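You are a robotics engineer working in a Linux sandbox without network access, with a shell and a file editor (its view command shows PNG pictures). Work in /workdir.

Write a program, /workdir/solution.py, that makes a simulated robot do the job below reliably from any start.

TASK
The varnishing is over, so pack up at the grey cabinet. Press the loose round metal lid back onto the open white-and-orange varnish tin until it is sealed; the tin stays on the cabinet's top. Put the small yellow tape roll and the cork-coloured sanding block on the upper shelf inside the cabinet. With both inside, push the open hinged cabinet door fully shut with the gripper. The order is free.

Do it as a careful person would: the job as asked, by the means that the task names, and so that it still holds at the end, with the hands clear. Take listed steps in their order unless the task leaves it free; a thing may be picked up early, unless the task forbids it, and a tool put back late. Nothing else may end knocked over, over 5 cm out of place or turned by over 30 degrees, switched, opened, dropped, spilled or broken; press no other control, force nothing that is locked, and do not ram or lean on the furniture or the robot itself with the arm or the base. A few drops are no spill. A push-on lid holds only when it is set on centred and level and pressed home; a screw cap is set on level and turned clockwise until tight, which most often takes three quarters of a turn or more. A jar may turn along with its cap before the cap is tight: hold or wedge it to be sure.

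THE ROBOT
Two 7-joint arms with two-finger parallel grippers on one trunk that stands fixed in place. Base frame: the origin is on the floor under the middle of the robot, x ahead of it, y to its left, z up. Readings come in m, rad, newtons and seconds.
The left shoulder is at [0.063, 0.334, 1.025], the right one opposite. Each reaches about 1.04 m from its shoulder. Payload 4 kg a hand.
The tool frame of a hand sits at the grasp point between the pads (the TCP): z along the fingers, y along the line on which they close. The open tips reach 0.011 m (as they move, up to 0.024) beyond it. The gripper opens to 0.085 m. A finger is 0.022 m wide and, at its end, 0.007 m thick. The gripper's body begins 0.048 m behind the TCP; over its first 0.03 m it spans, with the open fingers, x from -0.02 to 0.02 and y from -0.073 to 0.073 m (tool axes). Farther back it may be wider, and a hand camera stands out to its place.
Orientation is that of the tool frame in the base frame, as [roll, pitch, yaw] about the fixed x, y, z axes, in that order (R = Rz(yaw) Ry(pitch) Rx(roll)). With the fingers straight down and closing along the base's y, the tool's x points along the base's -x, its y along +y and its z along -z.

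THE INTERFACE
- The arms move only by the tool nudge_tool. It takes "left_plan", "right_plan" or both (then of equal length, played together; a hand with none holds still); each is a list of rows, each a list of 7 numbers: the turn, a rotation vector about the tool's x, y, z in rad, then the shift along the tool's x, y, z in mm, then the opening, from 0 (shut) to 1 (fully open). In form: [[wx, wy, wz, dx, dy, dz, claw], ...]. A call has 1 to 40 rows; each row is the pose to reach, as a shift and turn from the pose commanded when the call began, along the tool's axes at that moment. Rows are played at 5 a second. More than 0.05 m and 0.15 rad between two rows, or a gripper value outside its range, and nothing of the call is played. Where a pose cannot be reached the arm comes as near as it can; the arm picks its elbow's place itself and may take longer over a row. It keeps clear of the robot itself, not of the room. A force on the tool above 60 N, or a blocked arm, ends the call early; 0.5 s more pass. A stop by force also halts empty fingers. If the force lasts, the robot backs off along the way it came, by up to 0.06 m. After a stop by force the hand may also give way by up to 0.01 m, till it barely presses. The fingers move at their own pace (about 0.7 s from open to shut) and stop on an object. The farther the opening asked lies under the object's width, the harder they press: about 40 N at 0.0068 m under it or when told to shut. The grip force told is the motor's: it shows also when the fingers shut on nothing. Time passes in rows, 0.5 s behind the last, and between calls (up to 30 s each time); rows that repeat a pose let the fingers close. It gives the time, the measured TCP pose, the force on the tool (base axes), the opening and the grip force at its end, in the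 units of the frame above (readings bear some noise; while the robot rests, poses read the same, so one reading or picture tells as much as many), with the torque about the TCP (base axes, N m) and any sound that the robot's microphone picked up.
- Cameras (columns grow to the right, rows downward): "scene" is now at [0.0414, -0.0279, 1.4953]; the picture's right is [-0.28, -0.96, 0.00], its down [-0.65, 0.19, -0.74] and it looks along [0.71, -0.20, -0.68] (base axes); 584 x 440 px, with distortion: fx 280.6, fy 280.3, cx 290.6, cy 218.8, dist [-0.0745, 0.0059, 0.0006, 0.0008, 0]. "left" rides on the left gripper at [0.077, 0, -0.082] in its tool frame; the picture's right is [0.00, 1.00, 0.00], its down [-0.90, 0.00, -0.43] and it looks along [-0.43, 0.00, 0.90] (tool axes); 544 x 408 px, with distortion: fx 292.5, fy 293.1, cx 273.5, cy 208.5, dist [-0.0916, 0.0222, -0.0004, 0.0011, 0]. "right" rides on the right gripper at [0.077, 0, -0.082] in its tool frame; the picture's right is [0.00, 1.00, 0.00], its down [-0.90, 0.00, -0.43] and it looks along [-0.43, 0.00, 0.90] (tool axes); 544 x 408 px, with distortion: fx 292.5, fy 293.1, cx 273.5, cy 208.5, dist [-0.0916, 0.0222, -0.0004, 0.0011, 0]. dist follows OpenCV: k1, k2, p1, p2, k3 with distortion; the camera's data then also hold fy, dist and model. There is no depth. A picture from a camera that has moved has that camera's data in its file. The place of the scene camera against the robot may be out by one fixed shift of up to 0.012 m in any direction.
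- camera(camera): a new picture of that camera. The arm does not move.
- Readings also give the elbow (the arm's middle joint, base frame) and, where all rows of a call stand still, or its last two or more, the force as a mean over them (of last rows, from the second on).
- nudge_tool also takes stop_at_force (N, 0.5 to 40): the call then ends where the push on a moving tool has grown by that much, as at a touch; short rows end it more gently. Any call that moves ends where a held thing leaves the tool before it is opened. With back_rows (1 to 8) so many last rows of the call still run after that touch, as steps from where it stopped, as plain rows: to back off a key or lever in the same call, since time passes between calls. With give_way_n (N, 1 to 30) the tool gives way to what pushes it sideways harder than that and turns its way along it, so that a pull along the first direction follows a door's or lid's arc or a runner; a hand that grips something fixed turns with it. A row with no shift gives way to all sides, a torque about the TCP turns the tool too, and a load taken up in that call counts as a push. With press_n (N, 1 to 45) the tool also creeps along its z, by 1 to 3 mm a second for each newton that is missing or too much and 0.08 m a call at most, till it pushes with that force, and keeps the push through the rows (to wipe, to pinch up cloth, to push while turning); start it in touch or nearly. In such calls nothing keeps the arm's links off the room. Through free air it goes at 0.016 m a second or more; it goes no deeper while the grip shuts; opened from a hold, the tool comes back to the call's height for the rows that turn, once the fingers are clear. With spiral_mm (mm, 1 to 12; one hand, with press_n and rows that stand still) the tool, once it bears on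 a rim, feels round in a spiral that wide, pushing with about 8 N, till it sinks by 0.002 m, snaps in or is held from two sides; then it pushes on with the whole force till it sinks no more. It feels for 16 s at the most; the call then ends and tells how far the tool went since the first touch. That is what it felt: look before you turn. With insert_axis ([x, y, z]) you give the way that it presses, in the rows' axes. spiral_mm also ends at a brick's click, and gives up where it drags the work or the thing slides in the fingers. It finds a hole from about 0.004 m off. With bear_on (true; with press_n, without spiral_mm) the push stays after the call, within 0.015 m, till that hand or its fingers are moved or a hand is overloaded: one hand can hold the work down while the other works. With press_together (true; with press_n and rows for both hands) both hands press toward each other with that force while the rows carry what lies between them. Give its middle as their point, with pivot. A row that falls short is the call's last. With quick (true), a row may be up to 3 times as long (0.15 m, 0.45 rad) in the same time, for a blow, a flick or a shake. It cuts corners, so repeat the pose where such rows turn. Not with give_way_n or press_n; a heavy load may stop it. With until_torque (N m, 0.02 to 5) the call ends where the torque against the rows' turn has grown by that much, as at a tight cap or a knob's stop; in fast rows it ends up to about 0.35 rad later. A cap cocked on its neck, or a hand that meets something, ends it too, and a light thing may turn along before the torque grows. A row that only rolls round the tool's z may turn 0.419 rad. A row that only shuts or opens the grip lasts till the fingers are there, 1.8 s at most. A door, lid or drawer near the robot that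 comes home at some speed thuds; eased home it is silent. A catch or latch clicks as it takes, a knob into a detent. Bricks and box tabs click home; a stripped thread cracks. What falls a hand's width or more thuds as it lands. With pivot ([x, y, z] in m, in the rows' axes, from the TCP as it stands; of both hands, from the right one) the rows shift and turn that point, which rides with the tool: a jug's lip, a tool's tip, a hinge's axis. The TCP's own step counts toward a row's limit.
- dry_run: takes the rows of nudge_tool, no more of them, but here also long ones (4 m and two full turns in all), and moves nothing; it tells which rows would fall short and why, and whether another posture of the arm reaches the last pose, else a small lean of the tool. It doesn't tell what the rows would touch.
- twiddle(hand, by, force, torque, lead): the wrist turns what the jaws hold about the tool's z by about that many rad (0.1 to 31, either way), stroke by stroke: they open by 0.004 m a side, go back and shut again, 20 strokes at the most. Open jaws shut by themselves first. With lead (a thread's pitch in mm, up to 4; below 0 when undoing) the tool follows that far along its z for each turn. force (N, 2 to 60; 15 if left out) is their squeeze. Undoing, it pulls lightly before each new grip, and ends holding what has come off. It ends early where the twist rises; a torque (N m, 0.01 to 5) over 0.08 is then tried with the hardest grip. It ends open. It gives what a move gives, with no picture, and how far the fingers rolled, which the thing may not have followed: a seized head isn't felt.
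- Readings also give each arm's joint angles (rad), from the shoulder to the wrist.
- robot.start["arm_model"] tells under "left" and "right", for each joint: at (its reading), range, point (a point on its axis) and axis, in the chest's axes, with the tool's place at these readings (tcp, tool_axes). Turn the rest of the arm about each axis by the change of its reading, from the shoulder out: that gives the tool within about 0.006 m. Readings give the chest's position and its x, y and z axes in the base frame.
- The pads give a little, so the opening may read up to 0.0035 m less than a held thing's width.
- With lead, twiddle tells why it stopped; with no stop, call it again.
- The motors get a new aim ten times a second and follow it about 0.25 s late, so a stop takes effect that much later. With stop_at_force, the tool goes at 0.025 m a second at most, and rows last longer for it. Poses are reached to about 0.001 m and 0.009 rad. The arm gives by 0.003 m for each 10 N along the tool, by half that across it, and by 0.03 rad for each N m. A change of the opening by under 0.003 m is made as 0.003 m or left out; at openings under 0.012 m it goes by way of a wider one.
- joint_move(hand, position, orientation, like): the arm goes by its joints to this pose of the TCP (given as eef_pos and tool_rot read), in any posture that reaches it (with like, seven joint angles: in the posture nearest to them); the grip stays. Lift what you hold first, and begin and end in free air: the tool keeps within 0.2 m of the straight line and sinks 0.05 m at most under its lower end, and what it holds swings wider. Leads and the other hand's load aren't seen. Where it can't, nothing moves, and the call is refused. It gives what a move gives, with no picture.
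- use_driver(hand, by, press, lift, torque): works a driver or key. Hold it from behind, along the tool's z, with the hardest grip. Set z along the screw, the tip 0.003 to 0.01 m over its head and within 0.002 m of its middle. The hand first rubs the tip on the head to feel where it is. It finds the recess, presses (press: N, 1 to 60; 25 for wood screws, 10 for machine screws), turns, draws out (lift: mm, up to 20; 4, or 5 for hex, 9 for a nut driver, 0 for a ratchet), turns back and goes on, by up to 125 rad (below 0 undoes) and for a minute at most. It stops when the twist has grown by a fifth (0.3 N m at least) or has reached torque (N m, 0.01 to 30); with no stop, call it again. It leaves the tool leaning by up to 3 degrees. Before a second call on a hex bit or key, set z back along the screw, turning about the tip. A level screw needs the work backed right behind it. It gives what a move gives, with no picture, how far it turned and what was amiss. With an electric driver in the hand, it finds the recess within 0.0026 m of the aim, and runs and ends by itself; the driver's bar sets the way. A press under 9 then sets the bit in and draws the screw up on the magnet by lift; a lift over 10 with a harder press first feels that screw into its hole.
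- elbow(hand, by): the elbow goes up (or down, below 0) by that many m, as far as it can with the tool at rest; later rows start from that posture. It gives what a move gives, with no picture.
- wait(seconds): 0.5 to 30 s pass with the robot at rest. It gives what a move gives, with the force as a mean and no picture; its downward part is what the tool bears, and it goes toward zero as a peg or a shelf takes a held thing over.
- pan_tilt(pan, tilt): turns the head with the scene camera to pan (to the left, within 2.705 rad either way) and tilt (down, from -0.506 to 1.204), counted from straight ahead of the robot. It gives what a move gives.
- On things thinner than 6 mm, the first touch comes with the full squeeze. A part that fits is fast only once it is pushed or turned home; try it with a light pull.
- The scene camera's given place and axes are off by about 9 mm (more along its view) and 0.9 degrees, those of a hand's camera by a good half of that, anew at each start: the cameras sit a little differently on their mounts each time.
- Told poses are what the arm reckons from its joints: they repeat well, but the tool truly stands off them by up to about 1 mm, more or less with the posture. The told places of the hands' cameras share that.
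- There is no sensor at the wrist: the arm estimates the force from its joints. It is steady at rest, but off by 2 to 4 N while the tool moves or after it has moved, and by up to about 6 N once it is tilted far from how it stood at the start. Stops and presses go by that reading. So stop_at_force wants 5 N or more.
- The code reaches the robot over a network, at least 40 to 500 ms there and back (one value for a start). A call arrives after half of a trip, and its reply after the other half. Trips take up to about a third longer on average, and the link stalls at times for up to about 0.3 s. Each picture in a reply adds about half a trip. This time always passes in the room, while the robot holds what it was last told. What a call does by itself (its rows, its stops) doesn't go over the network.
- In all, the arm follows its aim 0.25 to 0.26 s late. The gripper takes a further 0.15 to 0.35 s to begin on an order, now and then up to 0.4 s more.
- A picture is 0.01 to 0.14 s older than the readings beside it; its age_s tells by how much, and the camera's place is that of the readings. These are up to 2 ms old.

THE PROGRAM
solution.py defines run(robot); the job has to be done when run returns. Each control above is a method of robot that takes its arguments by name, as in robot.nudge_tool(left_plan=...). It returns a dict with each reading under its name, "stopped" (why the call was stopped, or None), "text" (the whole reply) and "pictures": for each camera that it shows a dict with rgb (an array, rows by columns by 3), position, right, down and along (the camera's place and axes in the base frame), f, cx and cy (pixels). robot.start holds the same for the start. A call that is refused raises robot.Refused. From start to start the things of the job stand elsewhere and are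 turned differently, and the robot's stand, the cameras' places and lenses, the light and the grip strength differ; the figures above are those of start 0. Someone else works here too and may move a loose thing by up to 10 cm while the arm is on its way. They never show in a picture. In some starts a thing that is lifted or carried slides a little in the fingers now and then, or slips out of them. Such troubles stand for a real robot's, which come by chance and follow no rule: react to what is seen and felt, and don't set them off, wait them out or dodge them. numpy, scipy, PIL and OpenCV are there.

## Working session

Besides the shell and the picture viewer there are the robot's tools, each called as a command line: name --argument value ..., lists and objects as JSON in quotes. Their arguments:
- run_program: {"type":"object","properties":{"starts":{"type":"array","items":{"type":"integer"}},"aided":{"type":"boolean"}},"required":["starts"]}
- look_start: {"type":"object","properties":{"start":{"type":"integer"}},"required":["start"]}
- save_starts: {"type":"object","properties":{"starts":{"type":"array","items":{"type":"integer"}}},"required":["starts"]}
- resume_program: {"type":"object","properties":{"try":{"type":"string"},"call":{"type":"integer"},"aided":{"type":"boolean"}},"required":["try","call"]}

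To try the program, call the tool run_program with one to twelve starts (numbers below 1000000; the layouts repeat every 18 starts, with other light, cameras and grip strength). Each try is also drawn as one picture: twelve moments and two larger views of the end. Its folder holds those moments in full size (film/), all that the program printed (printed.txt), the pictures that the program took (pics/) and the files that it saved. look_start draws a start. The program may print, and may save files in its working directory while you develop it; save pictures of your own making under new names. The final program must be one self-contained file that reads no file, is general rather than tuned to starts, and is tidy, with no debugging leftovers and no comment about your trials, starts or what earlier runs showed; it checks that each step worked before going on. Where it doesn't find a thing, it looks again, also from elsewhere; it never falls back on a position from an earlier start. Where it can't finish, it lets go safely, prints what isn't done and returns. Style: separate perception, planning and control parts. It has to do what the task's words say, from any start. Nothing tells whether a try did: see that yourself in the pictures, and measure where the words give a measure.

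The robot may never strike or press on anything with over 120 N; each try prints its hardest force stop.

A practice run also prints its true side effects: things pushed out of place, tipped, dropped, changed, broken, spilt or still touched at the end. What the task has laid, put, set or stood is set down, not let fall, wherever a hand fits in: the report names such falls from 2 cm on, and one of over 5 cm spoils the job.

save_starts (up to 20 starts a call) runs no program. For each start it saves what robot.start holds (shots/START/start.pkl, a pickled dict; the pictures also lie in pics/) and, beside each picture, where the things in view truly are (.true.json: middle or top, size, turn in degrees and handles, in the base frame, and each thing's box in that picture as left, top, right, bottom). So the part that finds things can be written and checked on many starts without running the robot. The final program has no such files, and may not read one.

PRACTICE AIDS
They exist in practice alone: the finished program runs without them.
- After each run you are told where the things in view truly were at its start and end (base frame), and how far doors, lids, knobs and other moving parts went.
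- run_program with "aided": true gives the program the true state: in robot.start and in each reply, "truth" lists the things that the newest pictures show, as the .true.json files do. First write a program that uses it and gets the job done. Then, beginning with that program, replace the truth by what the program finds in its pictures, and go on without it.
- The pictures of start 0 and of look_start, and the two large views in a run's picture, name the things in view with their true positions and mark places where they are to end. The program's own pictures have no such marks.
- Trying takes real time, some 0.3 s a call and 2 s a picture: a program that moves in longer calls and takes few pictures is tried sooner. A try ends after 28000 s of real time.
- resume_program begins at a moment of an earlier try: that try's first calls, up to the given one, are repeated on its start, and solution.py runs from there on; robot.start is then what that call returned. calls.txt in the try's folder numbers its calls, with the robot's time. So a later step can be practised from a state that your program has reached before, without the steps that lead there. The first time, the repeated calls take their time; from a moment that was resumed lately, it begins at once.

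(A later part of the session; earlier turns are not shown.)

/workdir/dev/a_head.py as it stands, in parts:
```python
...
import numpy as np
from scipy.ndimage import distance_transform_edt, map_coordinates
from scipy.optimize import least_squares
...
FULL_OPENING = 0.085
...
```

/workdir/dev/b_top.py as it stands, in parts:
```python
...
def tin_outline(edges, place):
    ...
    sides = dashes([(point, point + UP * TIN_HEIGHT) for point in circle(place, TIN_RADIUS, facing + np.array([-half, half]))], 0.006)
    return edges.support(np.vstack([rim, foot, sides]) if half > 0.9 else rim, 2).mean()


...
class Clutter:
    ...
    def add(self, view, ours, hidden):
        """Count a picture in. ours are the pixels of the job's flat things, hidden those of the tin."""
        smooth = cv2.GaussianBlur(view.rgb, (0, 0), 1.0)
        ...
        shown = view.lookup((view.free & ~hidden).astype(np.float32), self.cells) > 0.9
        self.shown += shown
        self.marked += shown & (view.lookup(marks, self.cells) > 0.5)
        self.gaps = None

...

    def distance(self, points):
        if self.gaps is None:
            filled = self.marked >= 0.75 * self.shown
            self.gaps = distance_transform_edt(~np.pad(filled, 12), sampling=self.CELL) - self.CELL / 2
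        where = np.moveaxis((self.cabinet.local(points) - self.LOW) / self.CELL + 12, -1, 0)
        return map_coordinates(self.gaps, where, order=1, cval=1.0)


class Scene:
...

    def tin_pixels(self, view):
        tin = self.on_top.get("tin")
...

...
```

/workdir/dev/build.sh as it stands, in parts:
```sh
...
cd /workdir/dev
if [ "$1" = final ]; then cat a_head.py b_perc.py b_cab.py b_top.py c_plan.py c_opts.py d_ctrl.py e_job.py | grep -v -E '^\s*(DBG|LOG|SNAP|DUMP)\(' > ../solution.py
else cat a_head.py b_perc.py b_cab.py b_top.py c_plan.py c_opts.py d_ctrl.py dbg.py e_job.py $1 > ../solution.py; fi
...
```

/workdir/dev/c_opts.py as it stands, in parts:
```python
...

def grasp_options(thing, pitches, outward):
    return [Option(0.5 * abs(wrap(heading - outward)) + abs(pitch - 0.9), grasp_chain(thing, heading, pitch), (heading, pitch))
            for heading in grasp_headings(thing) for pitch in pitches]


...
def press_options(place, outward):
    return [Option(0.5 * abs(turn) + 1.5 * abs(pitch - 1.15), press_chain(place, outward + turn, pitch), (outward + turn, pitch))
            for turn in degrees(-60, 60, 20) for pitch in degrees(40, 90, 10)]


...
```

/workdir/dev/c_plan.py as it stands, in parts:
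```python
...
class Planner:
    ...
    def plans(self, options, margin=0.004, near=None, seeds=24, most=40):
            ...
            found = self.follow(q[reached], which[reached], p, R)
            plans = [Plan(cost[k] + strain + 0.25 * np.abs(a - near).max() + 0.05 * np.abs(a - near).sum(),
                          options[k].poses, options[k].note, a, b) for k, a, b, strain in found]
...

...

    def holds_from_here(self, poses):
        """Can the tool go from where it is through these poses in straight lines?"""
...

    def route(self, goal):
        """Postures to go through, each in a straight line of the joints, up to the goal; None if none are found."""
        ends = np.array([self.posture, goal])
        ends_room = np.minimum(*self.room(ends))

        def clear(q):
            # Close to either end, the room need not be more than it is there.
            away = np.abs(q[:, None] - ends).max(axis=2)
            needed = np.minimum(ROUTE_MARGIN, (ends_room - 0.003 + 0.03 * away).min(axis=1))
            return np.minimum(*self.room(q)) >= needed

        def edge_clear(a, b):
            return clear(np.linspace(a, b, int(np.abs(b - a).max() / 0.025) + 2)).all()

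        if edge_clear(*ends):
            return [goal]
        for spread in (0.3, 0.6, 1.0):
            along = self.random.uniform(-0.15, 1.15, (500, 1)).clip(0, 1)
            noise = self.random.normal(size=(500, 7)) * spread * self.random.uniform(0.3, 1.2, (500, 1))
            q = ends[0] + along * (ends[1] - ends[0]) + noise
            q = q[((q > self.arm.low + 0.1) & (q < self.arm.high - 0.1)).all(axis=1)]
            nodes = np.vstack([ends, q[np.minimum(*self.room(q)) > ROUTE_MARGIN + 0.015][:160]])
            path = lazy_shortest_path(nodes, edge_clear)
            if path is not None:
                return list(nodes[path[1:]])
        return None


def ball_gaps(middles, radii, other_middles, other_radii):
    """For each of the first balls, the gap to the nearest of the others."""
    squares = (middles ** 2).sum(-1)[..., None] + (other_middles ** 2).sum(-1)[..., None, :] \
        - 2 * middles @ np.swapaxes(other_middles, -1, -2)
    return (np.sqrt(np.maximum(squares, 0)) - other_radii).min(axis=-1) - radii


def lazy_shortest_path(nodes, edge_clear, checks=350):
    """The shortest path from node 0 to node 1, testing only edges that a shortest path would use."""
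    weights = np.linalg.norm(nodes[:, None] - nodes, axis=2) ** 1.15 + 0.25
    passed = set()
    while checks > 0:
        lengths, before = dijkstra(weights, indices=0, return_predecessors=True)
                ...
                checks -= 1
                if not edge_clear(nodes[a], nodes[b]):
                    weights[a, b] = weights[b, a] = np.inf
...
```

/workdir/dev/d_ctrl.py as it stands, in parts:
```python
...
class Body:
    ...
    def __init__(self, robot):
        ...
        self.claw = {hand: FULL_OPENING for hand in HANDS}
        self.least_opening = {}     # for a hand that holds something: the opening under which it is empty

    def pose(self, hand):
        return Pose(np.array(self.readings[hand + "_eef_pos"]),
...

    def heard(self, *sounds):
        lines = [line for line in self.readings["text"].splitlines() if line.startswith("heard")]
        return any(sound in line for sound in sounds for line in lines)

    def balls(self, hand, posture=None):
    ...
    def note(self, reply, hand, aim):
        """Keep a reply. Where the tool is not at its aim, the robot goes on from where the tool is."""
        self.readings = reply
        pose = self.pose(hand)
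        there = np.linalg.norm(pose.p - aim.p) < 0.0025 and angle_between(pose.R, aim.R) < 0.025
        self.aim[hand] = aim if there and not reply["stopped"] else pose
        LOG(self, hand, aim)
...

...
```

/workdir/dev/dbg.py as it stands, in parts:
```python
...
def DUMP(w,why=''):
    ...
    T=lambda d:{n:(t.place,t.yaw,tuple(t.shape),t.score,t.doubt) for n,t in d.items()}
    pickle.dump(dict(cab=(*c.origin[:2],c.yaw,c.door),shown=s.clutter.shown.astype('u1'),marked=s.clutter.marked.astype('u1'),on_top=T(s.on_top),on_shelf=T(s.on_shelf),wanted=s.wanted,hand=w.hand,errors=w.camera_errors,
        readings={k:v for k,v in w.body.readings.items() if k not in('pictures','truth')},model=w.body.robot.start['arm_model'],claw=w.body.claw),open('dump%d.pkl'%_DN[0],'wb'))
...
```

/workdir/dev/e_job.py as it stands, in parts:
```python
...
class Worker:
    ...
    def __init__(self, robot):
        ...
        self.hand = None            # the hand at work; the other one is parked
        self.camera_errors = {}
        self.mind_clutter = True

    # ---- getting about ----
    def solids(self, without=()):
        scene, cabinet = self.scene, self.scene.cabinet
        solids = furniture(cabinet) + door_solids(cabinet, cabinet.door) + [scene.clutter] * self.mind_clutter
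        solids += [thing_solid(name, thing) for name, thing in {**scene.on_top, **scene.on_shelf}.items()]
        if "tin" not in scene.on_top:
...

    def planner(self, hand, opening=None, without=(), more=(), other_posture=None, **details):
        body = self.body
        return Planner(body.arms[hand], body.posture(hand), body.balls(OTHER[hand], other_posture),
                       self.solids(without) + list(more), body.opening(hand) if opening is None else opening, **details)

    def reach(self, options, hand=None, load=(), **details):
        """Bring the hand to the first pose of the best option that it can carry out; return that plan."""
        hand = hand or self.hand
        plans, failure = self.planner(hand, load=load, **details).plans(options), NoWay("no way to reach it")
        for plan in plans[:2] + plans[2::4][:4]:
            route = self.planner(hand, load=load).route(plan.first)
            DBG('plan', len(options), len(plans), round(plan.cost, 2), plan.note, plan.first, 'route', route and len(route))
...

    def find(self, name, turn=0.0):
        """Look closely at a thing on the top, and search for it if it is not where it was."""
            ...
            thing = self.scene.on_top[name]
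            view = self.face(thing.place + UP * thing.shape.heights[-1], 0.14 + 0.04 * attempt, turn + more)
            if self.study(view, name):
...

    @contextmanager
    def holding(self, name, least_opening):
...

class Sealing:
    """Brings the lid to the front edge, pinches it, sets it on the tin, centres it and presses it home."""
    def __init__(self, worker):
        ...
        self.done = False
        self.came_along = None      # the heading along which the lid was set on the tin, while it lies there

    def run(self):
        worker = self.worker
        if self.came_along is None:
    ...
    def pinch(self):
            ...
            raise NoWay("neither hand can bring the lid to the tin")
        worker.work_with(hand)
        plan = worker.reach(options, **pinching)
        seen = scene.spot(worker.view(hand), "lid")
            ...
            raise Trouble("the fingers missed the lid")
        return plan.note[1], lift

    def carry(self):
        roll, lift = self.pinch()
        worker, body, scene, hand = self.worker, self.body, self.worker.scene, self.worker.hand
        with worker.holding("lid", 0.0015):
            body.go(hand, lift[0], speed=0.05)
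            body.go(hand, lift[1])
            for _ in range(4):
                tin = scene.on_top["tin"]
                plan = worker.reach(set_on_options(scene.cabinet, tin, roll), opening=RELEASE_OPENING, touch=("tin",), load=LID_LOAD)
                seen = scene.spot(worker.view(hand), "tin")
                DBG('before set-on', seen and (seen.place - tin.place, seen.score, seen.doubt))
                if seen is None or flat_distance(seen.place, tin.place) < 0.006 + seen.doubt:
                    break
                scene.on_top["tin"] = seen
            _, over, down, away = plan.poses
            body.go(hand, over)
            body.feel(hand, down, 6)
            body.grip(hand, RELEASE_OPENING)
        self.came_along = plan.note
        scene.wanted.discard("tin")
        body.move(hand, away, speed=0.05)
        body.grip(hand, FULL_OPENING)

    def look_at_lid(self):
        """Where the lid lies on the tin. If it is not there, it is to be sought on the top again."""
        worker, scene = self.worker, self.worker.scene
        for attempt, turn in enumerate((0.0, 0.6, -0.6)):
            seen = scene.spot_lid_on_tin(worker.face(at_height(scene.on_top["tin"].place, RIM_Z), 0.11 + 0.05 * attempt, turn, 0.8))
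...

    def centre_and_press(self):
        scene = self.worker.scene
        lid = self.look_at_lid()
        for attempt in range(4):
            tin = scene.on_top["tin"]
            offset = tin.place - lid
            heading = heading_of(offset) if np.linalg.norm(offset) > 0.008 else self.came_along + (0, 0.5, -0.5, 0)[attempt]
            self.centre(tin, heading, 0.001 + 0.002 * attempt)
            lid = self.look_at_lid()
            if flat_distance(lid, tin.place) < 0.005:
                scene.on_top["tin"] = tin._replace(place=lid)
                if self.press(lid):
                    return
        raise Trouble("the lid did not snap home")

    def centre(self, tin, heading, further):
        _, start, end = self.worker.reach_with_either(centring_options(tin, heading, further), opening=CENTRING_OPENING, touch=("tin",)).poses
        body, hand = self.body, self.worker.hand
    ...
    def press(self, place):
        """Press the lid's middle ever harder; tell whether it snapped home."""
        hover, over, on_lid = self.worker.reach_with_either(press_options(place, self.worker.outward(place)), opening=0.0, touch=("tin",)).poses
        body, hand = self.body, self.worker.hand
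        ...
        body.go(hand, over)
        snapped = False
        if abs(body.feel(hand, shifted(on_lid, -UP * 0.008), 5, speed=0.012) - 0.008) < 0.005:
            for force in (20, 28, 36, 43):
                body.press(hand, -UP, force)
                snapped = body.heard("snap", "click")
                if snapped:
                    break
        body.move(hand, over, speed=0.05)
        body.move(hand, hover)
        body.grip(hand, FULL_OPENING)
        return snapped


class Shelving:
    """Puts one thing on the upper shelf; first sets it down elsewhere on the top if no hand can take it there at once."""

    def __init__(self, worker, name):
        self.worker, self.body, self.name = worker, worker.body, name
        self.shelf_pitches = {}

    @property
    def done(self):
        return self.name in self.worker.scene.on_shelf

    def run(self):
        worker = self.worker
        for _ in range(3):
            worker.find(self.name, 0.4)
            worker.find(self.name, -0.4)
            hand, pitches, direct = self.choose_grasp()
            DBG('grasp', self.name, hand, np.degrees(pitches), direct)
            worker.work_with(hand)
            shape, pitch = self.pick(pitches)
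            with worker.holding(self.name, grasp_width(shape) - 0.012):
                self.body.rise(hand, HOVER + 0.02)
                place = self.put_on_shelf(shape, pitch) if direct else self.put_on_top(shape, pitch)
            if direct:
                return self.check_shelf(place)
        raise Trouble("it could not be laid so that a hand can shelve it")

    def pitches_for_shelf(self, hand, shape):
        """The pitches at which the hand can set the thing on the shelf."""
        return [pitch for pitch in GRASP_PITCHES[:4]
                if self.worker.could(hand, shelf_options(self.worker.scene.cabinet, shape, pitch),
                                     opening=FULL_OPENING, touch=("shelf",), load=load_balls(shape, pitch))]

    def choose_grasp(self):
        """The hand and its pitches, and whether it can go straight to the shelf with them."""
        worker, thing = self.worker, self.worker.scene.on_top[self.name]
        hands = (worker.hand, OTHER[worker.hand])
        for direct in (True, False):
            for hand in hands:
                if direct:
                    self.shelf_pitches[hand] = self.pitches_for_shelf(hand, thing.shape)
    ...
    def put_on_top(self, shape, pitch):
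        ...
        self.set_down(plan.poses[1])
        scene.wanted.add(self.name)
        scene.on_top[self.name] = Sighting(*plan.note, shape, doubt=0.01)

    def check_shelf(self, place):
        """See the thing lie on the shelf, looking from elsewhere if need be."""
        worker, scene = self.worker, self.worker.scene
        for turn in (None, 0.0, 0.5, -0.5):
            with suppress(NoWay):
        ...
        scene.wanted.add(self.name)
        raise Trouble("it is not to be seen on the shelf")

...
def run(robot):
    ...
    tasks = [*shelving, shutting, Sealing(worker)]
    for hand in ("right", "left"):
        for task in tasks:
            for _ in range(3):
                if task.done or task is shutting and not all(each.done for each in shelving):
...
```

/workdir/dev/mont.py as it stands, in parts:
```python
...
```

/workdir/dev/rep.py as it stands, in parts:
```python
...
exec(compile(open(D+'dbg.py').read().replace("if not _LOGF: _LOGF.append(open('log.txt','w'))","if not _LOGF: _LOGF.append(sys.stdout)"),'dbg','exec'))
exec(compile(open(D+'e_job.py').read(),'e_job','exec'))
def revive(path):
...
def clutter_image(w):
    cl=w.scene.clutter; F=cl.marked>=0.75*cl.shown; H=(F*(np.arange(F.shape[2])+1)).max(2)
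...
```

```bash
cd /workdir/runs; python ../dev/mont.py /tmp/m.png 3 0.8 012_start2/pics/{115,124,133}_right.png 012_start3/pics/{073,082,091}_left.png
```

```text
(no output)
```

View /tmp/m.png

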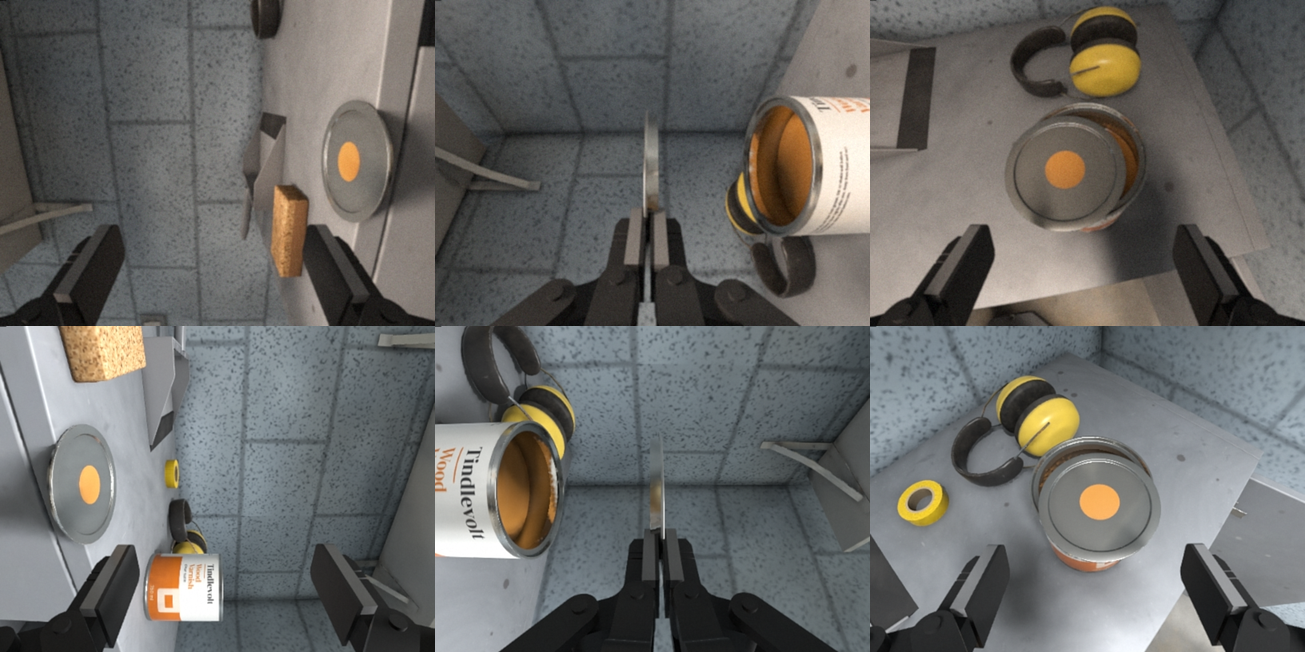

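```bash
cd /workdir/dev; cp c_plan.py c_plan_old.txt; python - <<'E'
s=open('c_plan.py').read()
a=s.index('    def holds_from_here'); b=s.index('def ball_gaps')
s=s[:a]+'''    def route(self, goal):
        """Postures to go through, each in a straight line of the joints, up to the goal; None if none are found."""
        ends = np.array([self.posture, goal])
        ends_room = np.minimum(*self.room(ends))

        def clear(q):
            # Close to either end, the room need not be more than it is there.
            away = np.abs(q[:, None] - ends).max(axis=2)
            needed = np.minimum(ROUTE_MARGIN, (ends_room - 0.003 + 0.03 * away).min(axis=1))
            return np.minimum(*self.room(q)) >= needed

        def edge_clear(a, b):
            return clear(np.linspace(a, b, int(np.abs(b - a).max() / 0.025) + 2)).all()

        def improved(path, shift, shake):
            nodes = np.vstack([ends, path[1:-1], self.detours(path, shift, shake)])
            order = lazy_shortest_path(np.hstack([nodes, 3 * self.arm.forward(nodes)[2]]), lambda a, b: edge_clear(nodes[a], nodes[b]))
            return None if order is None else nodes[order]

        if edge_clear(*ends):
            return [goal]
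        for shift, shake in ((0.10, 0.1), (0.18, 0.3), (0.10, 0.6), (0.10, 1.0)):
            path = improved(ends, shift, shake)
            if path is not None:
                shorter = improved(path, 0.05, 0.15) if len(path) > 3 else None
                return list((path if shorter is None else shorter)[1:])
        return None

    def detours(self, path, shift, shake, count=500):
        """Free postures round a path, with the joints shaken and the tool shifted by about so much."""
        along = self.random.uniform(-0.1, len(path) - 0.9, count)
        q = np.column_stack([np.interp(along, np.arange(len(path)), joint) for joint in path.T])
        q += self.random.normal(size=q.shape) * shake * self.random.uniform(0.3, 1.2, (count, 1))
        _, _, tcp, tool = self.arm.forward(q)
        q = self.arm.converge(q, tcp + self.random.normal(size=tcp.shape) * shift, tool, 2)[0]
        q = q[((q > self.arm.low + 0.1) & (q < self.arm.high - 0.1)).all(axis=1)]
        return q[np.minimum(*self.room(q)) > ROUTE_MARGIN + 0.01][:140]


'''+s[b:]
s=s.replace("if not edge_clear(nodes[a], nodes[b]):","if not edge_clear(a, b):").replace("def lazy_shortest_path(nodes, edge_clear, checks=350):","def lazy_shortest_path(nodes, edge_clear, checks=250):")
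open('c_plan.py','w').write(s)
E
cat > t20.py <<'E'
from t11 import *
old={}; exec(open('a_head.py').read()+open('b_perc.py').read()+open('c_plan_old.txt').read(),old)
tot=np.zeros((2,4))
for s in (0,2,3,4,7,9,12,14,16):
    R,cab,b,T=setup(s); base=furniture(cab)+door_solids(cab,cab.door); back=[Solid('back',cab.place([0.35,0,0.94]),np.array([0.10,0.36,0.05]),cab.yaw)]
    for h in HANDS:
        o=OTHER[h]; pk=Planner(b.arms[o],b.posture(o),b.balls(h),base,0.085).plans(parking_options(o))[0]; ob=b.balls(o,pk.first)
        th=[thing_solid(n,t) for n,t in T.items() if n!='block']
        g=Planner(b.arms[h],b.posture(h),ob,base+th,0.085,touch=('top',)).plans(grasp_options(T['block'],GRASP_PITCHES[:3],0))
        if not g: continue
        g=g[0]; L=load_balls(BLOCK,g.note[1]); q=b.arms[h].converge(g.first,g.poses[0].p+UP*.02,g.poses[0].R,5)[0][0]
        sh=Planner(b.arms[h],q,ob,base+th,0.085,touch=('shelf',),load=L).plans(shelf_options(cab,BLOCK,g.note[1]))
        if not sh: continue
        out=[s,h]
        for k,P in enumerate((old['Planner'],Planner)):
            t=time.process_time(); r=P(b.arms[h],q,ob,base+th+back,0.062,load=L).route(sh[0].first); t=time.process_time()-t
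            if r is None: out+=['| None',round(t,1)]; tot[k]+=[1,0,0,t]; continue
            path=np.array([q]+r); Q=np.vstack([np.linspace(a,c,20) for a,c in zip(path,path[1:])]); p=b.arms[h].forward(Q)[2]
            tl=np.linalg.norm(np.diff(p,axis=0),axis=1).sum(); jl=np.abs(np.diff(path,axis=0)).max(1).sum()
            out+=['|',len(r),'tcp %.2f joint %.1f zmax %.2f cpu %.1f'%(tl,jl,p[:,2].max(),t)]; tot[k]+=[0,tl,jl,t]
        print(*out,'direct %.1f'%np.abs(q-sh[0].first).max(),flush=True)
print(tot)
E
python t20.py
```

```text
0 right | 3 tcp 1.19 joint 3.0 zmax 1.01 cpu 1.8 | 3 tcp 0.82 joint 3.0 zmax 1.01 cpu 2.0 direct 3.0
0 left | 2 tcp 1.01 joint 1.8 zmax 1.02 cpu 1.6 | 3 tcp 0.68 joint 1.6 zmax 1.01 cpu 1.4 direct 1.4
2 left | 3 tcp 1.15 joint 2.6 zmax 1.19 cpu 1.4 | 3 tcp 0.84 joint 3.1 zmax 1.01 cpu 3.1 direct 2.2
3 right | 3 tcp 1.43 joint 2.0 zmax 1.01 cpu 3.1 | 3 tcp 1.06 joint 2.4 zmax 1.01 cpu 3.6 direct 1.5
4 right | 3 tcp 0.93 joint 2.6 zmax 1.01 cpu 4.3 | 3 tcp 0.71 joint 2.5 zmax 1.01 cpu 3.0 direct 2.1
4 left | 4 tcp 1.22 joint 3.0 zmax 1.12 cpu 1.2 | 4 tcp 0.87 joint 3.1 zmax 1.01 cpu 1.2 direct 2.8
7 right | 3 tcp 0.97 joint 3.4 zmax 1.01 cpu 5.9 | 2 tcp 0.83 joint 2.8 zmax 1.01 cpu 2.5 direct 1.7
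7 left | 3 tcp 1.31 joint 3.3 zmax 1.01 cpu 3.3 | 3 tcp 0.95 joint 3.1 zmax 1.01 cpu 3.9 direct 2.6
9 left | 2 tcp 1.15 joint 3.1 zmax 1.01 cpu 3.7 | 3 tcp 1.11 joint 3.5 zmax 1.01 cpu 5.1 direct 2.7
12 right | 3 tcp 0.99 joint 2.8 zmax 1.02 cpu 5.3 | 2 tcp 0.95 joint 2.6 zmax 1.01 cpu 2.3 direct 1.8
12 left | 3 tcp 1.09 joint 3.7 zmax 1.09 cpu 6.6 | 4 tcp 1.15 joint 4.0 zmax 1.01 cpu 5.6 direct 3.1
14 right | 2 tcp 0.90 joint 2.4 zmax 1.01 cpu 4.4 | 3 tcp 0.91 joint 1.9 zmax 1.01 cpu 3.2 direct 1.1
14 left | 3 tcp 0.89 joint 2.8 zmax 1.01 cpu 0.1 | 2 tcp 0.91 joint 2.6 zmax 1.01 cpu 0.1 direct 2.6
16 left | None 7.8 | 3 tcp 2.05 joint 6.0 zmax 1.21 cpu 10.5 direct 3.6
[[ 1.     14.2369 36.4997 50.5811]
 [ 0.     13.8421 42.4256 47.5162]]
```

```bash
cd /workdir/dev; rm c_plan_old.txt; python - <<'E'
def sub(f,a,b):
    s=open(f).read(); assert s.count(a)==1,(f,a,s.count(a)); open(f,'w').write(s.replace(a,b))
f='b_top.py'
sub(f,'''    return edges.support(np.vstack([rim, foot, sides]) if half > 0.9 else rim, 2).mean()
''','''    outline = np.vstack([rim, foot, sides]) if half > 0.9 else rim
    return edges.support(outline, 2).sum() / max(edges.view.project(outline[:, 0])[1].sum(), len(outline) / 2)
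''')
sub(f,'''        """Count a picture in. ours are the pixels of the job's flat things, hidden those of the tin."""''',
'''        """Count a picture in, the more the nearer it is. ours are the pixels of the job's flat things, hidden those of the tin."""''')
sub(f,'''        self.shown += shown
        self.marked += shown & (view.lookup(marks, self.cells) > 0.5)
''','''        weight = shown * (0.2 / np.linalg.norm(self.cells - view.position, axis=-1)) ** 2
        self.shown += weight
        self.marked += weight * (view.lookup(marks, self.cells) > 0.5)
''')
sub(f,'''    def distance(self, points):
        if self.gaps is None:
            filled = self.marked >= 0.75 * self.shown
            self.gaps = distance_transform_edt(~np.pad(filled, 12), sampling=self.CELL) - self.CELL / 2
''','''    def filled(self):
        """The filled cells, less those that would float with nothing under them."""
        filled = self.marked >= 0.83 * self.shown
        for layer in range(3, filled.shape[2]):
            filled[..., layer] &= binary_dilation(filled[..., layer - 1])
        return filled

    def distance(self, points):
        if self.gaps is None:
            self.gaps = distance_transform_edt(~np.pad(self.filled(), 12), sampling=self.CELL) - self.CELL / 2
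''')
sub('a_head.py','import distance_transform_edt','import binary_dilation, distance_transform_edt')
sub('rep.py','F=cl.marked>=0.75*cl.shown','F=cl.filled()')
sub('rep.py','cl.shown.max(2)<2','cl.shown.max(2)<0.3')
sub('dbg.py',"shown=s.clutter.shown.astype('u1'),marked=s.clutter.marked.astype('u1')","shown=s.clutter.shown.astype('f4'),marked=s.clutter.marked.astype('f4')")
sub('c_plan.py','0.25 * np.abs(a - near).max() + 0.05 * np.abs(a - near).sum()','0.35 * np.abs(a - near).max() + 0.08 * np.abs(a - near).sum()')
sub('c_opts.py','1.5 * abs(pitch - 1.15)','1.5 * abs(pitch - 1.4)')
sub('c_opts.py','''def grasp_options(thing, pitches, outward):
    return [Option(0.5 * abs(wrap(heading - outward)) + abs(pitch - 0.9), grasp_chain(thing, heading, pitch), (heading, pitch))
            for heading in grasp_headings(thing) for pitch in pitches]
''','''def grasp_options(thing, pitches, outward, missed):
    """Grasps from above the thing; missed holds the headings and pitches of those that have failed."""
    return [Option(0.5 * abs(wrap(heading - outward)) + abs(pitch - 0.9)
                   + sum(2 * np.exp(-(wrap(heading - h) ** 2 + (pitch - p) ** 2) / 0.1) for h, p in missed),
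                   grasp_chain(thing, heading, pitch), (heading, pitch))
            for heading in grasp_headings(thing) for pitch in pitches]
''')
f='d_ctrl.py'
sub(f,'''        self.least_opening = {}     # for a hand that holds something: the opening under which it is empty
''','''        self.least_opening = {}     # for a hand that holds something: the opening under which it is empty
        self.sounds = []
''')
sub(f,'''    def heard(self, *sounds):
        lines = [line for line in self.readings["text"].splitlines() if line.startswith("heard")]
        return any(sound in line for sound in sounds for line in lines)
''','''    def heard(self, sound, since):
        """Is that sound among those that came after the first so many?"""
        return any(sound in line for line in self.sounds[since:])
''')
sub(f,'''        self.readings = reply
        pose = self.pose(hand)
''','''        self.readings = reply
        self.sounds += [line for line in reply["text"].splitlines() if line.startswith("heard")]
        pose = self.pose(hand)
''')
f='e_job.py'
sub(f,'''        self.camera_errors = {}
''','''        self.load = ()              # balls that fill what it holds
        self.camera_errors = {}
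''')
sub(f,'''        scene, cabinet = self.scene, self.scene.cabinet
        solids = furniture(cabinet) + door_solids(cabinet, cabinet.door) + [scene.clutter] * self.mind_clutter
''','''        scene, cabinet = self.scene, self.scene.cabinet
        solids = furniture(cabinet) + door_solids(cabinet, cabinet.door) + [scene.clutter]
''')
sub(f,'''    def planner(self, hand, opening=None, without=(), more=(), other_posture=None, **details):
        body = self.body
''','''    def planner(self, hand, opening=None, without=(), more=(), other_posture=None, **details):
        """A planner for the hand. Where the fingers feel their way, they may be let brush the clutter."""
        body = self.body
        if self.feel_past_clutter and "top" in details.get("touch", ()):
            without = (*without, "clutter")
''')
sub(f,"        self.mind_clutter = True\n","        self.feel_past_clutter = False\n")
sub(f,'''    def reach(self, options, hand=None, load=(), **details):''','''    def reach(self, options, hand=None, **details):''')
sub(f,"self.planner(hand, load=load, **details).plans(options)","self.planner(hand, load=self.load, **details).plans(options)")
sub(f,"self.planner(hand, load=load).route","self.planner(hand, load=self.load).route")
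sub(f,'''    def find(self, name, turn=0.0):''','''    def find(self, name, turn=0.0, pitch=0.9):''')
sub(f,'''0.14 + 0.04 * attempt, turn + more)''','''0.14 + 0.04 * attempt, turn + more, pitch - 0.1 * attempt)''')
s=open(f).read()
a=s.index('    @contextmanager'); b=s.index('class Sealing')
s=s[:a]+'''    def set_down(self, down, away, opening):
        """Lower the held thing till it rests, let go and draw back."""
        if self.body.feel(self.hand, shifted(down, -UP * 0.002), 6) > 0.008:
            self.body.feel(self.hand, shifted(down, -UP * 0.002), 10)
        self.body.grip(self.hand, opening)
        self.load = ()
        self.body.move(self.hand, away, speed=0.06)
        self.body.grip(self.hand, FULL_OPENING)

    @contextmanager
    def holding(self, name, load, least_opening, way_back):
        """While a thing is in the hand it is not on the top.

        If it slips out, it is to be sought below the hand. If it cannot be brought where it belongs,
        it is put back by way_back: the poses over its place, down there and away, and the opening that lets it go.
        """
        scene, thing = self.scene, self.scene.on_top.pop(name)
        scene.wanted.discard(name)
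        self.load, self.body.least_opening[self.hand] = load, least_opening
        try:
            try:
                yield
            except Trouble as trouble:
                if len(self.load) and not isinstance(trouble, Slipped):
                    over, down, away, opening = way_back
                    self.reach([Option(0.0, [over, down])], without=("clutter",), touch=("top",))
                    self.set_down(down, away, opening)
                    scene.expect(name, thing)
                raise
        except Slipped:
            self.load = ()
            scene.expect(name, thing._replace(place=self.body.pose(self.hand).p))
            self.body.grip(self.hand, FULL_OPENING)
            raise


'''+s[b:]
a=s.index('    def carry(self):'); b=s.index('    def look_at_lid')
s=s[:a]+'''    def carry(self):
        roll, before, pinch, lift = self.pinch()
        worker, body, hand = self.worker, self.body, self.worker.hand
        with worker.holding("lid", LID_LOAD, 0.0015, (lift[1], pinch, before, PINCH_OPENING)):
            body.go(hand, lift[0], speed=0.05)
            body.go(hand, lift[1])
            plan = self.come_over_tin(roll)
            _, over, down, away = plan.poses
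            body.go(hand, over)
            self.came_along, self.sounds_before = plan.note, len(body.sounds)
            worker.scene.wanted.discard("tin")
            worker.set_down(down, away, RELEASE_OPENING)

    def come_over_tin(self, roll):
        """Bring the lid over the tin, and make sure that the tin still stands there; return the plan for setting it on."""
        worker, scene, confirmed = self.worker, self.worker.scene, False
        for _ in range(4):
            tin = scene.on_top["tin"]
            plan = worker.reach(set_on_options(scene.cabinet, tin, roll), opening=RELEASE_OPENING, touch=("tin",))
            seen = scene.spot(worker.view(worker.hand), "tin")
            DBG('before set-on', seen and (seen.place - tin.place, seen.score, seen.doubt))
            if confirmed if seen is None else flat_distance(seen.place, tin.place) < 0.006 + seen.doubt + 0.006 * confirmed:
                return plan
            confirmed = flat_distance(worker.find("tin").place, tin.place) < 0.005
        raise Trouble("the tin did not stay in place")

'''+s[b:]
s=s.replace("        return plan.note[1], lift\n","        return plan.note[1], before, pinch, lift\n")
s=s.replace('''        self.came_along = None      # the heading along which the lid was set on the tin, while it lies there
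''','''        self.came_along = None      # the heading along which the lid was set on the tin, while it lies there
        self.sounds_before = 0      # how many sounds had been heard by then
        self.presses = 0
''')
a=s.index('    def centre_and_press'); b=s.index('    def centre(self')
s=s[:a]+'''    def centre_and_press(self):
        """Each centring may shove the tin a little, so it is done a few times at most."""
        scene = self.worker.scene
        lid = self.look_at_lid()
        while self.centrings < 5:
            tin, offset = scene.on_top["tin"], scene.on_top["tin"].place - lid
            heading = heading_of(offset) if np.linalg.norm(offset) > 0.008 else self.came_along + 0.5 * np.sin(1.6 * self.centrings)
            self.centre(tin, heading, 0.003 if self.centrings else 0.001)
            self.centrings += 1
            lid = self.look_at_lid()
            if flat_distance(lid, tin.place) < 0.007:
                scene.on_top["tin"] = tin._replace(place=lid)
                if self.press(lid):
                    return
        raise Trouble("the lid did not snap home")

'''+s[b:]
s=s.replace("        self.presses = 0\n","        self.centrings = 0\n")
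a=s.index('        snapped = False'); b=s.index('class Shelving')
s=s[:a]+'''        if abs(body.feel(hand, shifted(on_lid, -UP * 0.008), 5, speed=0.012) - 0.008) < 0.005:
            for force in (26, 35, 43):
                body.press(hand, -UP, force)
                if body.heard("snap", self.sounds_before):
                    break
        body.rise(hand, HOVER + 0.02)
        body.grip(hand, FULL_OPENING)
        return body.heard("snap", self.sounds_before)


'''+s[b:]
s=s.replace("        hover, over, on_lid = self.worker.reach_with","        _, over, on_lid = self.worker.reach_with")
a=s.index('class Shelving'); b=s.index('    def check_shelf')
s=s[:a]+'''class Shelving:
    """Puts one thing on the upper shelf; first sets it down elsewhere on the top if no hand can take it there at once."""

    def __init__(self, worker, name):
        self.worker, self.body, self.name = worker, worker.body, name
        self.shelf_pitches, self.missed = {}, []
        self.let_go_at = None       # where it left the hand inside the cabinet, till it has been seen there

    @property
    def done(self):
        return self.name in self.worker.scene.on_shelf

    def run(self):
        for _ in range(3):
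            if self.let_go_at is None:
                self.fetch()
            if self.let_go_at is not None:
                return self.check_shelf()
        raise Trouble("it could not be laid so that a hand can shelve it")

    def fetch(self):
        worker, body = self.worker, self.body
        hand, pitches, direct = self.choose_grasp()
        DBG('grasp', self.name, hand, np.degrees(pitches), direct)
        worker.work_with(hand)
        shape, pitch, hover, grasp = self.pick(pitches)
        try:
            with worker.holding(self.name, load_balls(shape, pitch), grasp_width(shape) - 0.012, (hover, grasp, hover, FULL_OPENING)):
                body.rise(hand, HOVER + 0.02)
                (self.put_on_shelf if direct else self.put_on_top)(shape, pitch)
        except Slipped:
            place = body.pose(hand).p
            if place[2] < TOP_Z and worker.scene.cabinet.local(place)[0] > -0.05:
                self.let_go_at = at_height(place, SHELF_Z)
            raise

    def pitches_for_shelf(self, hand, shape):
        """The pitches at which the hand can set the thing on the shelf."""
        if hand not in self.shelf_pitches:
            self.shelf_pitches[hand] = [pitch for pitch in GRASP_PITCHES[:4] if self.worker.could(
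                hand, shelf_options(self.worker.scene.cabinet, shape, pitch),
                opening=FULL_OPENING, touch=("shelf",), load=load_balls(shape, pitch))]
        return self.shelf_pitches[hand]

    def choose_grasp(self):
        """Look at the thing from both sides; return a hand, its pitches, and whether it can go straight to the shelf."""
        worker = self.worker
        for turn, pitch, direct in ((0.4, 0.9, True), (0.9, 1.1, True), (None, None, False)):
            if turn:
                worker.find(self.name, turn, pitch)
                worker.find(self.name, -turn, pitch)
            thing = worker.scene.on_top[self.name]
            for hand in (worker.hand, OTHER[worker.hand]):
                pitches = self.pitches_for_shelf(hand, thing.shape) if direct else GRASP_PITCHES
                options = grasp_options(thing, pitches, worker.outward(thing.place, hand), self.missed)
                if worker.could(hand, options, opening=FULL_OPENING, without=(self.name,), touch=("top",)):
                    return hand, pitches, direct
        raise NoWay("neither hand can take it")

    def pick(self, pitches):
        """Close the hand on the thing; return its shape, the hand's pitch, and the poses over it and on it."""
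        worker, body, hand = self.worker, self.body, self.worker.hand
        thing = worker.scene.on_top[self.name]
        options = grasp_options(thing, pitches, worker.outward(thing.place), self.missed)
        heading, pitch = worker.reach(options, without=(self.name,), touch=("top",)).note
        seen = worker.study(worker.view(hand), self.name)
        turn = np.pi if seen is None else min(wrap(grasp_headings(seen) - heading), key=abs)
        if abs(turn) > 0.15 or flat_distance(seen.place, thing.place) > 0.008 + seen.doubt + thing.doubt:
            self.missed += [(heading, pitch)] * (seen is None)
            raise Trouble("it no longer lay where it was seen")
        hover, grasp = grasp_chain(seen, heading + turn, pitch)
        body.go(hand, hover)
        width = grasp_width(seen.shape)
        if body.feel(hand, grasp, 8, speed=0.025) > 0.005 or not width - 0.008 < body.grip(hand, 0.0) < width + 0.005:
            self.missed.append((heading, pitch))
            body.grip(hand, FULL_OPENING)
            body.move(hand, hover)
            raise Trouble("the fingers missed it")
        return seen.shape, pitch, hover, grasp

    def put_on_shelf(self, shape, pitch):
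        worker, body, hand = self.worker, self.body, self.worker.hand
        plan = worker.reach(shelf_options(worker.scene.cabinet, shape, pitch), opening=FULL_OPENING, touch=("shelf",))
        outside, over, down = plan.poses
        body.go(hand, over)
        worker.set_down(down, over, FULL_OPENING)
        self.let_go_at = plan.note
        body.move(hand, outside)

    def put_on_top(self, shape, pitch):
        worker, scene = self.worker, self.worker.scene
        taker = next((hand for hand in HANDS if self.shelf_pitches.get(hand)), worker.hand)
        options = staging_options(scene.cabinet, shape, pitch, self.body.arms[taker].shoulder)
        plan = worker.reach(options, opening=FULL_OPENING, touch=("top",))
        over, down = plan.poses
        worker.set_down(down, over, FULL_OPENING)
        scene.expect(self.name, Sighting(*plan.note, shape))

'''+s[b:]
s=s.replace('''    def check_shelf(self, place):
        """See the thing lie on the shelf, looking from elsewhere if need be."""
        worker, scene = self.worker, self.worker.scene
''','''    def check_shelf(self):
        """See the thing lie on the shelf, looking from elsewhere if need be."""
        worker, scene, place = self.worker, self.worker.scene, self.let_go_at
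''').replace('''        scene.wanted.add(self.name)
        raise Trouble("it is not to be seen on the shelf")''','''        raise Trouble("it is not to be seen on the shelf")''')
s=s.replace('''    for hand in ("right", "left"):
        for task in tasks:
            for _ in range(3):''','''    for hand, worker.feel_past_clutter in (("right", False), ("left", False), ("right", True)):
        for task in tasks:
            for _ in range(4):''').replace("                    worker.work_with(hand)\n                    task.run()","                    worker.work_with(hand if _ == 0 else worker.hand)\n                    task.run()")
open(f,'w').write(s)
sub('b_top.py','''    def tin_pixels(self, view):''','''    def expect(self, name, thing):
        """A thing has left the hand: it is to be sought on the top, first of all below that place."""
        self.wanted.add(name)
        u, _, z = self.cabinet.local(thing.place)
        if u > -0.06 and z > TOP_Z - 0.01:
            self.on_top[name] = thing._replace(place=at_height(thing.place, TOP_Z), doubt=0.02)

    def tin_pixels(self, view):''')
E
./build.sh; cat > /workdir/dev/lg.sh <<'E'
#!/bin/sh
# compact log: lg.sh RUN [width]
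grep -v '^   \.\|^  \|^$\|^study None\|^plan .*route [1-9]\|Traceback' /workdir/runs/$1*/log.txt -h | sed 's/np.float64//g;s/np.float32//g;s/array//g;s/ tin(.*//;s/<run_path>.//' | cut -c1-${2:-150}
E
chmod +x lg.sh
```

```text
1849 ../solution.py
```

run_program --starts '[3,0,7,8]' --aided true

```text
start 3: the program ran to its end; ended at 497 s after 189 calls; force stops 0; side effects: none; picture: runs/013_start3/film.png
truly, at the start (base frame, m): wood varnish tin middle [0.73, -0.431, 0.958], turned -126.0 degrees; insulating tape middle [0.929, -0.306, 0.909], turned 1.0 degrees; top grey cabinet shelf top [0.835, -0.35, 0.482], turned -90.0 degrees; sanding block middle [0.682, -0.083, 0.915], turned -172.0 degrees; right grey cabinet door middle [0.425, -0.721, 0.47], turned to 100.0 degrees (shut 0.0, open 105.0); lid middle [0.66, -0.201, 0.902], turned -90.0 degrees
truly, at the end (base frame, m): wood varnish tin middle [0.73, -0.431, 0.958], turned -126.0 degrees; insulating tape middle [0.808, -0.449, 0.491], turned 47.0 degrees; right grey cabinet door middle [0.607, -0.525, 0.47], turned to -0.0 degrees (shut 0.0, open 105.0); lid middle [0.73, -0.431, 1.019], turned -116.0 degrees; ear defenders middle [0.91, -0.461, 0.941], turned -10.0 degrees
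truly, parts that move: right grey cabinet door turns from 0 (shut) to 105 (open) degrees: 100 at the start, -0 to 100 on the way, -0 at the end; left grey cabinet door turns from 0 (shut) to 105 (open) degrees: 0 at the start, 0 to 0 on the way, 0 at the end
Shelving neither hand can take it
Shutting no way to reach it
[True, True, True, True] 495.9

start 0: the program ran to its end; ended at 443 s after 199 calls; force stops 0; side effects: none; picture: runs/013_start0/film.png
truly, at the start (base frame, m): wood varnish tin middle [0.726, -0.083, 0.958], turned -153.0 degrees; insulating tape middle [0.921, -0.055, 0.909], turned 48.0 degrees; top grey cabinet shelf top [0.885, 0.0, 0.482], turned -90.0 degrees; sanding block middle [0.725, 0.286, 0.915], turned -143.0 degrees; right grey cabinet door middle [0.475, -0.371, 0.47], turned to 100.0 degrees (shut 0.0, open 105.0); lid middle [0.71, 0.041, 0.902], turned -90.0 degrees
truly, at the end (base frame, m): wood varnish tin middle [0.729, -0.086, 0.958], turned -155.0 degrees; sanding block middle [0.765, -0.262, 0.497], turned 165.0 degrees; right grey cabinet door middle [0.657, -0.175, 0.47], turned to -0.0 degrees (shut 0.0, open 105.0); lid middle [0.727, -0.084, 1.019], turned -90.0 degrees; ear defenders middle [0.96, -0.219, 0.941], turned -10.0 degrees; dustpan middle [0.97, 0.161, 0.932], turned -90.0 degrees
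truly, parts that move: right grey cabinet door turns from 0 (shut) to 105 (open) degrees: 100 at the start, -0 to 100 on the way, -0 at the end; left grey cabinet door turns from 0 (shut) to 105 (open) degrees: 0 at the start, 0 to 0 on the way, 0 at the end
Shelving neither hand can take it
Shelving neither hand can take it
Shelving neither hand can take it
[True, True, True, True] 442.6

start 7: the program ran to its end; ended at 409 s after 171 calls; force stops 0; side effects: none; picture: runs/013_start7/film.png
truly, at the start (base frame, m): wood varnish tin middle [0.655, 0.098, 0.958], turned 43.0 degrees; insulating tape middle [0.735, 0.34, 0.909], turned 50.0 degrees; top grey cabinet shelf top [0.626, 0.272, 0.482], turned -45.0 degrees; sanding block middle [0.402, 0.296, 0.915], turned 31.0 degrees; right grey cabinet door middle [0.598, -0.28, 0.47], turned to 100.0 degrees (shut 0.0, open 105.0); lid middle [0.463, 0.188, 0.902], turned -45.0 degrees; dustpan middle [0.562, 0.456, 0.932], turned -45.0 degrees
truly, at the end (base frame, m): wood varnish tin middle [0.655, 0.098, 0.958], turned 42.0 degrees; right grey cabinet door middle [0.588, -0.012, 0.47], turned to -0.0 degrees (shut 0.0, open 105.0); lid middle [0.655, 0.098, 1.019], turned -60.0 degrees; dustpan middle [0.562, 0.456, 0.932], turned -45.0 degrees; ear defenders middle [0.824, 0.181, 0.941], turned 35.0 degrees
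truly, parts that move: right grey cabinet door turns from 0 (shut) to 105 (open) degrees: 100 at the start, -0 to 100 on the way, -0 at the end; left grey cabinet door turns from 0 (shut) to 105 (open) degrees: 0 at the start, 0 to 0 on the way, 0 at the end
Shelving neither hand can take it
[True, True, True, True] 408.8

start 8: the program ran to its end; ended at 384 s after 179 calls; force stops 0; side effects: none; picture: runs/013_start8/film.png
truly, at the start (base frame, m): wood varnish tin middle [0.77, 0.132, 0.958], turned -149.0 degrees; insulating tape middle [0.572, 0.228, 0.909], turned -43.0 degrees; top grey cabinet shelf top [0.697, 0.343, 0.482], turned -45.0 degrees; sanding block middle [0.42, 0.474, 0.915], turned 10.0 degrees; right grey cabinet door middle [0.668, -0.209, 0.47], turned to 100.0 degrees (shut 0.0, open 105.0); lid middle [0.473, 0.319, 0.902], turned -45.0 degrees
truly, at the end (base frame, m): wood varnish tin middle [0.772, 0.133, 0.958], turned -150.0 degrees; insulating tape middle [0.707, 0.211, 0.491], turned -23.0 degrees; sanding block middle [0.797, 0.074, 0.497], turned 30.0 degrees; right grey cabinet door middle [0.659, 0.058, 0.47], turned to -0.0 degrees (shut 0.0, open 105.0); lid middle [0.772, 0.133, 1.019], turned -59.0 degrees; ear defenders middle [0.834, 0.312, 0.941], turned 35.0 degrees
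truly, parts that move: right grey cabinet door turns from 0 (shut) to 105 (open) degrees: 100 at the start, 0 to 100 on the way, -0 at the end; left grey cabinet door turns from 0 (shut) to 105 (open) degrees: 0 at the start, 0 to 0 on the way, 0 at the end
[True, True, True, True] 383.6
```

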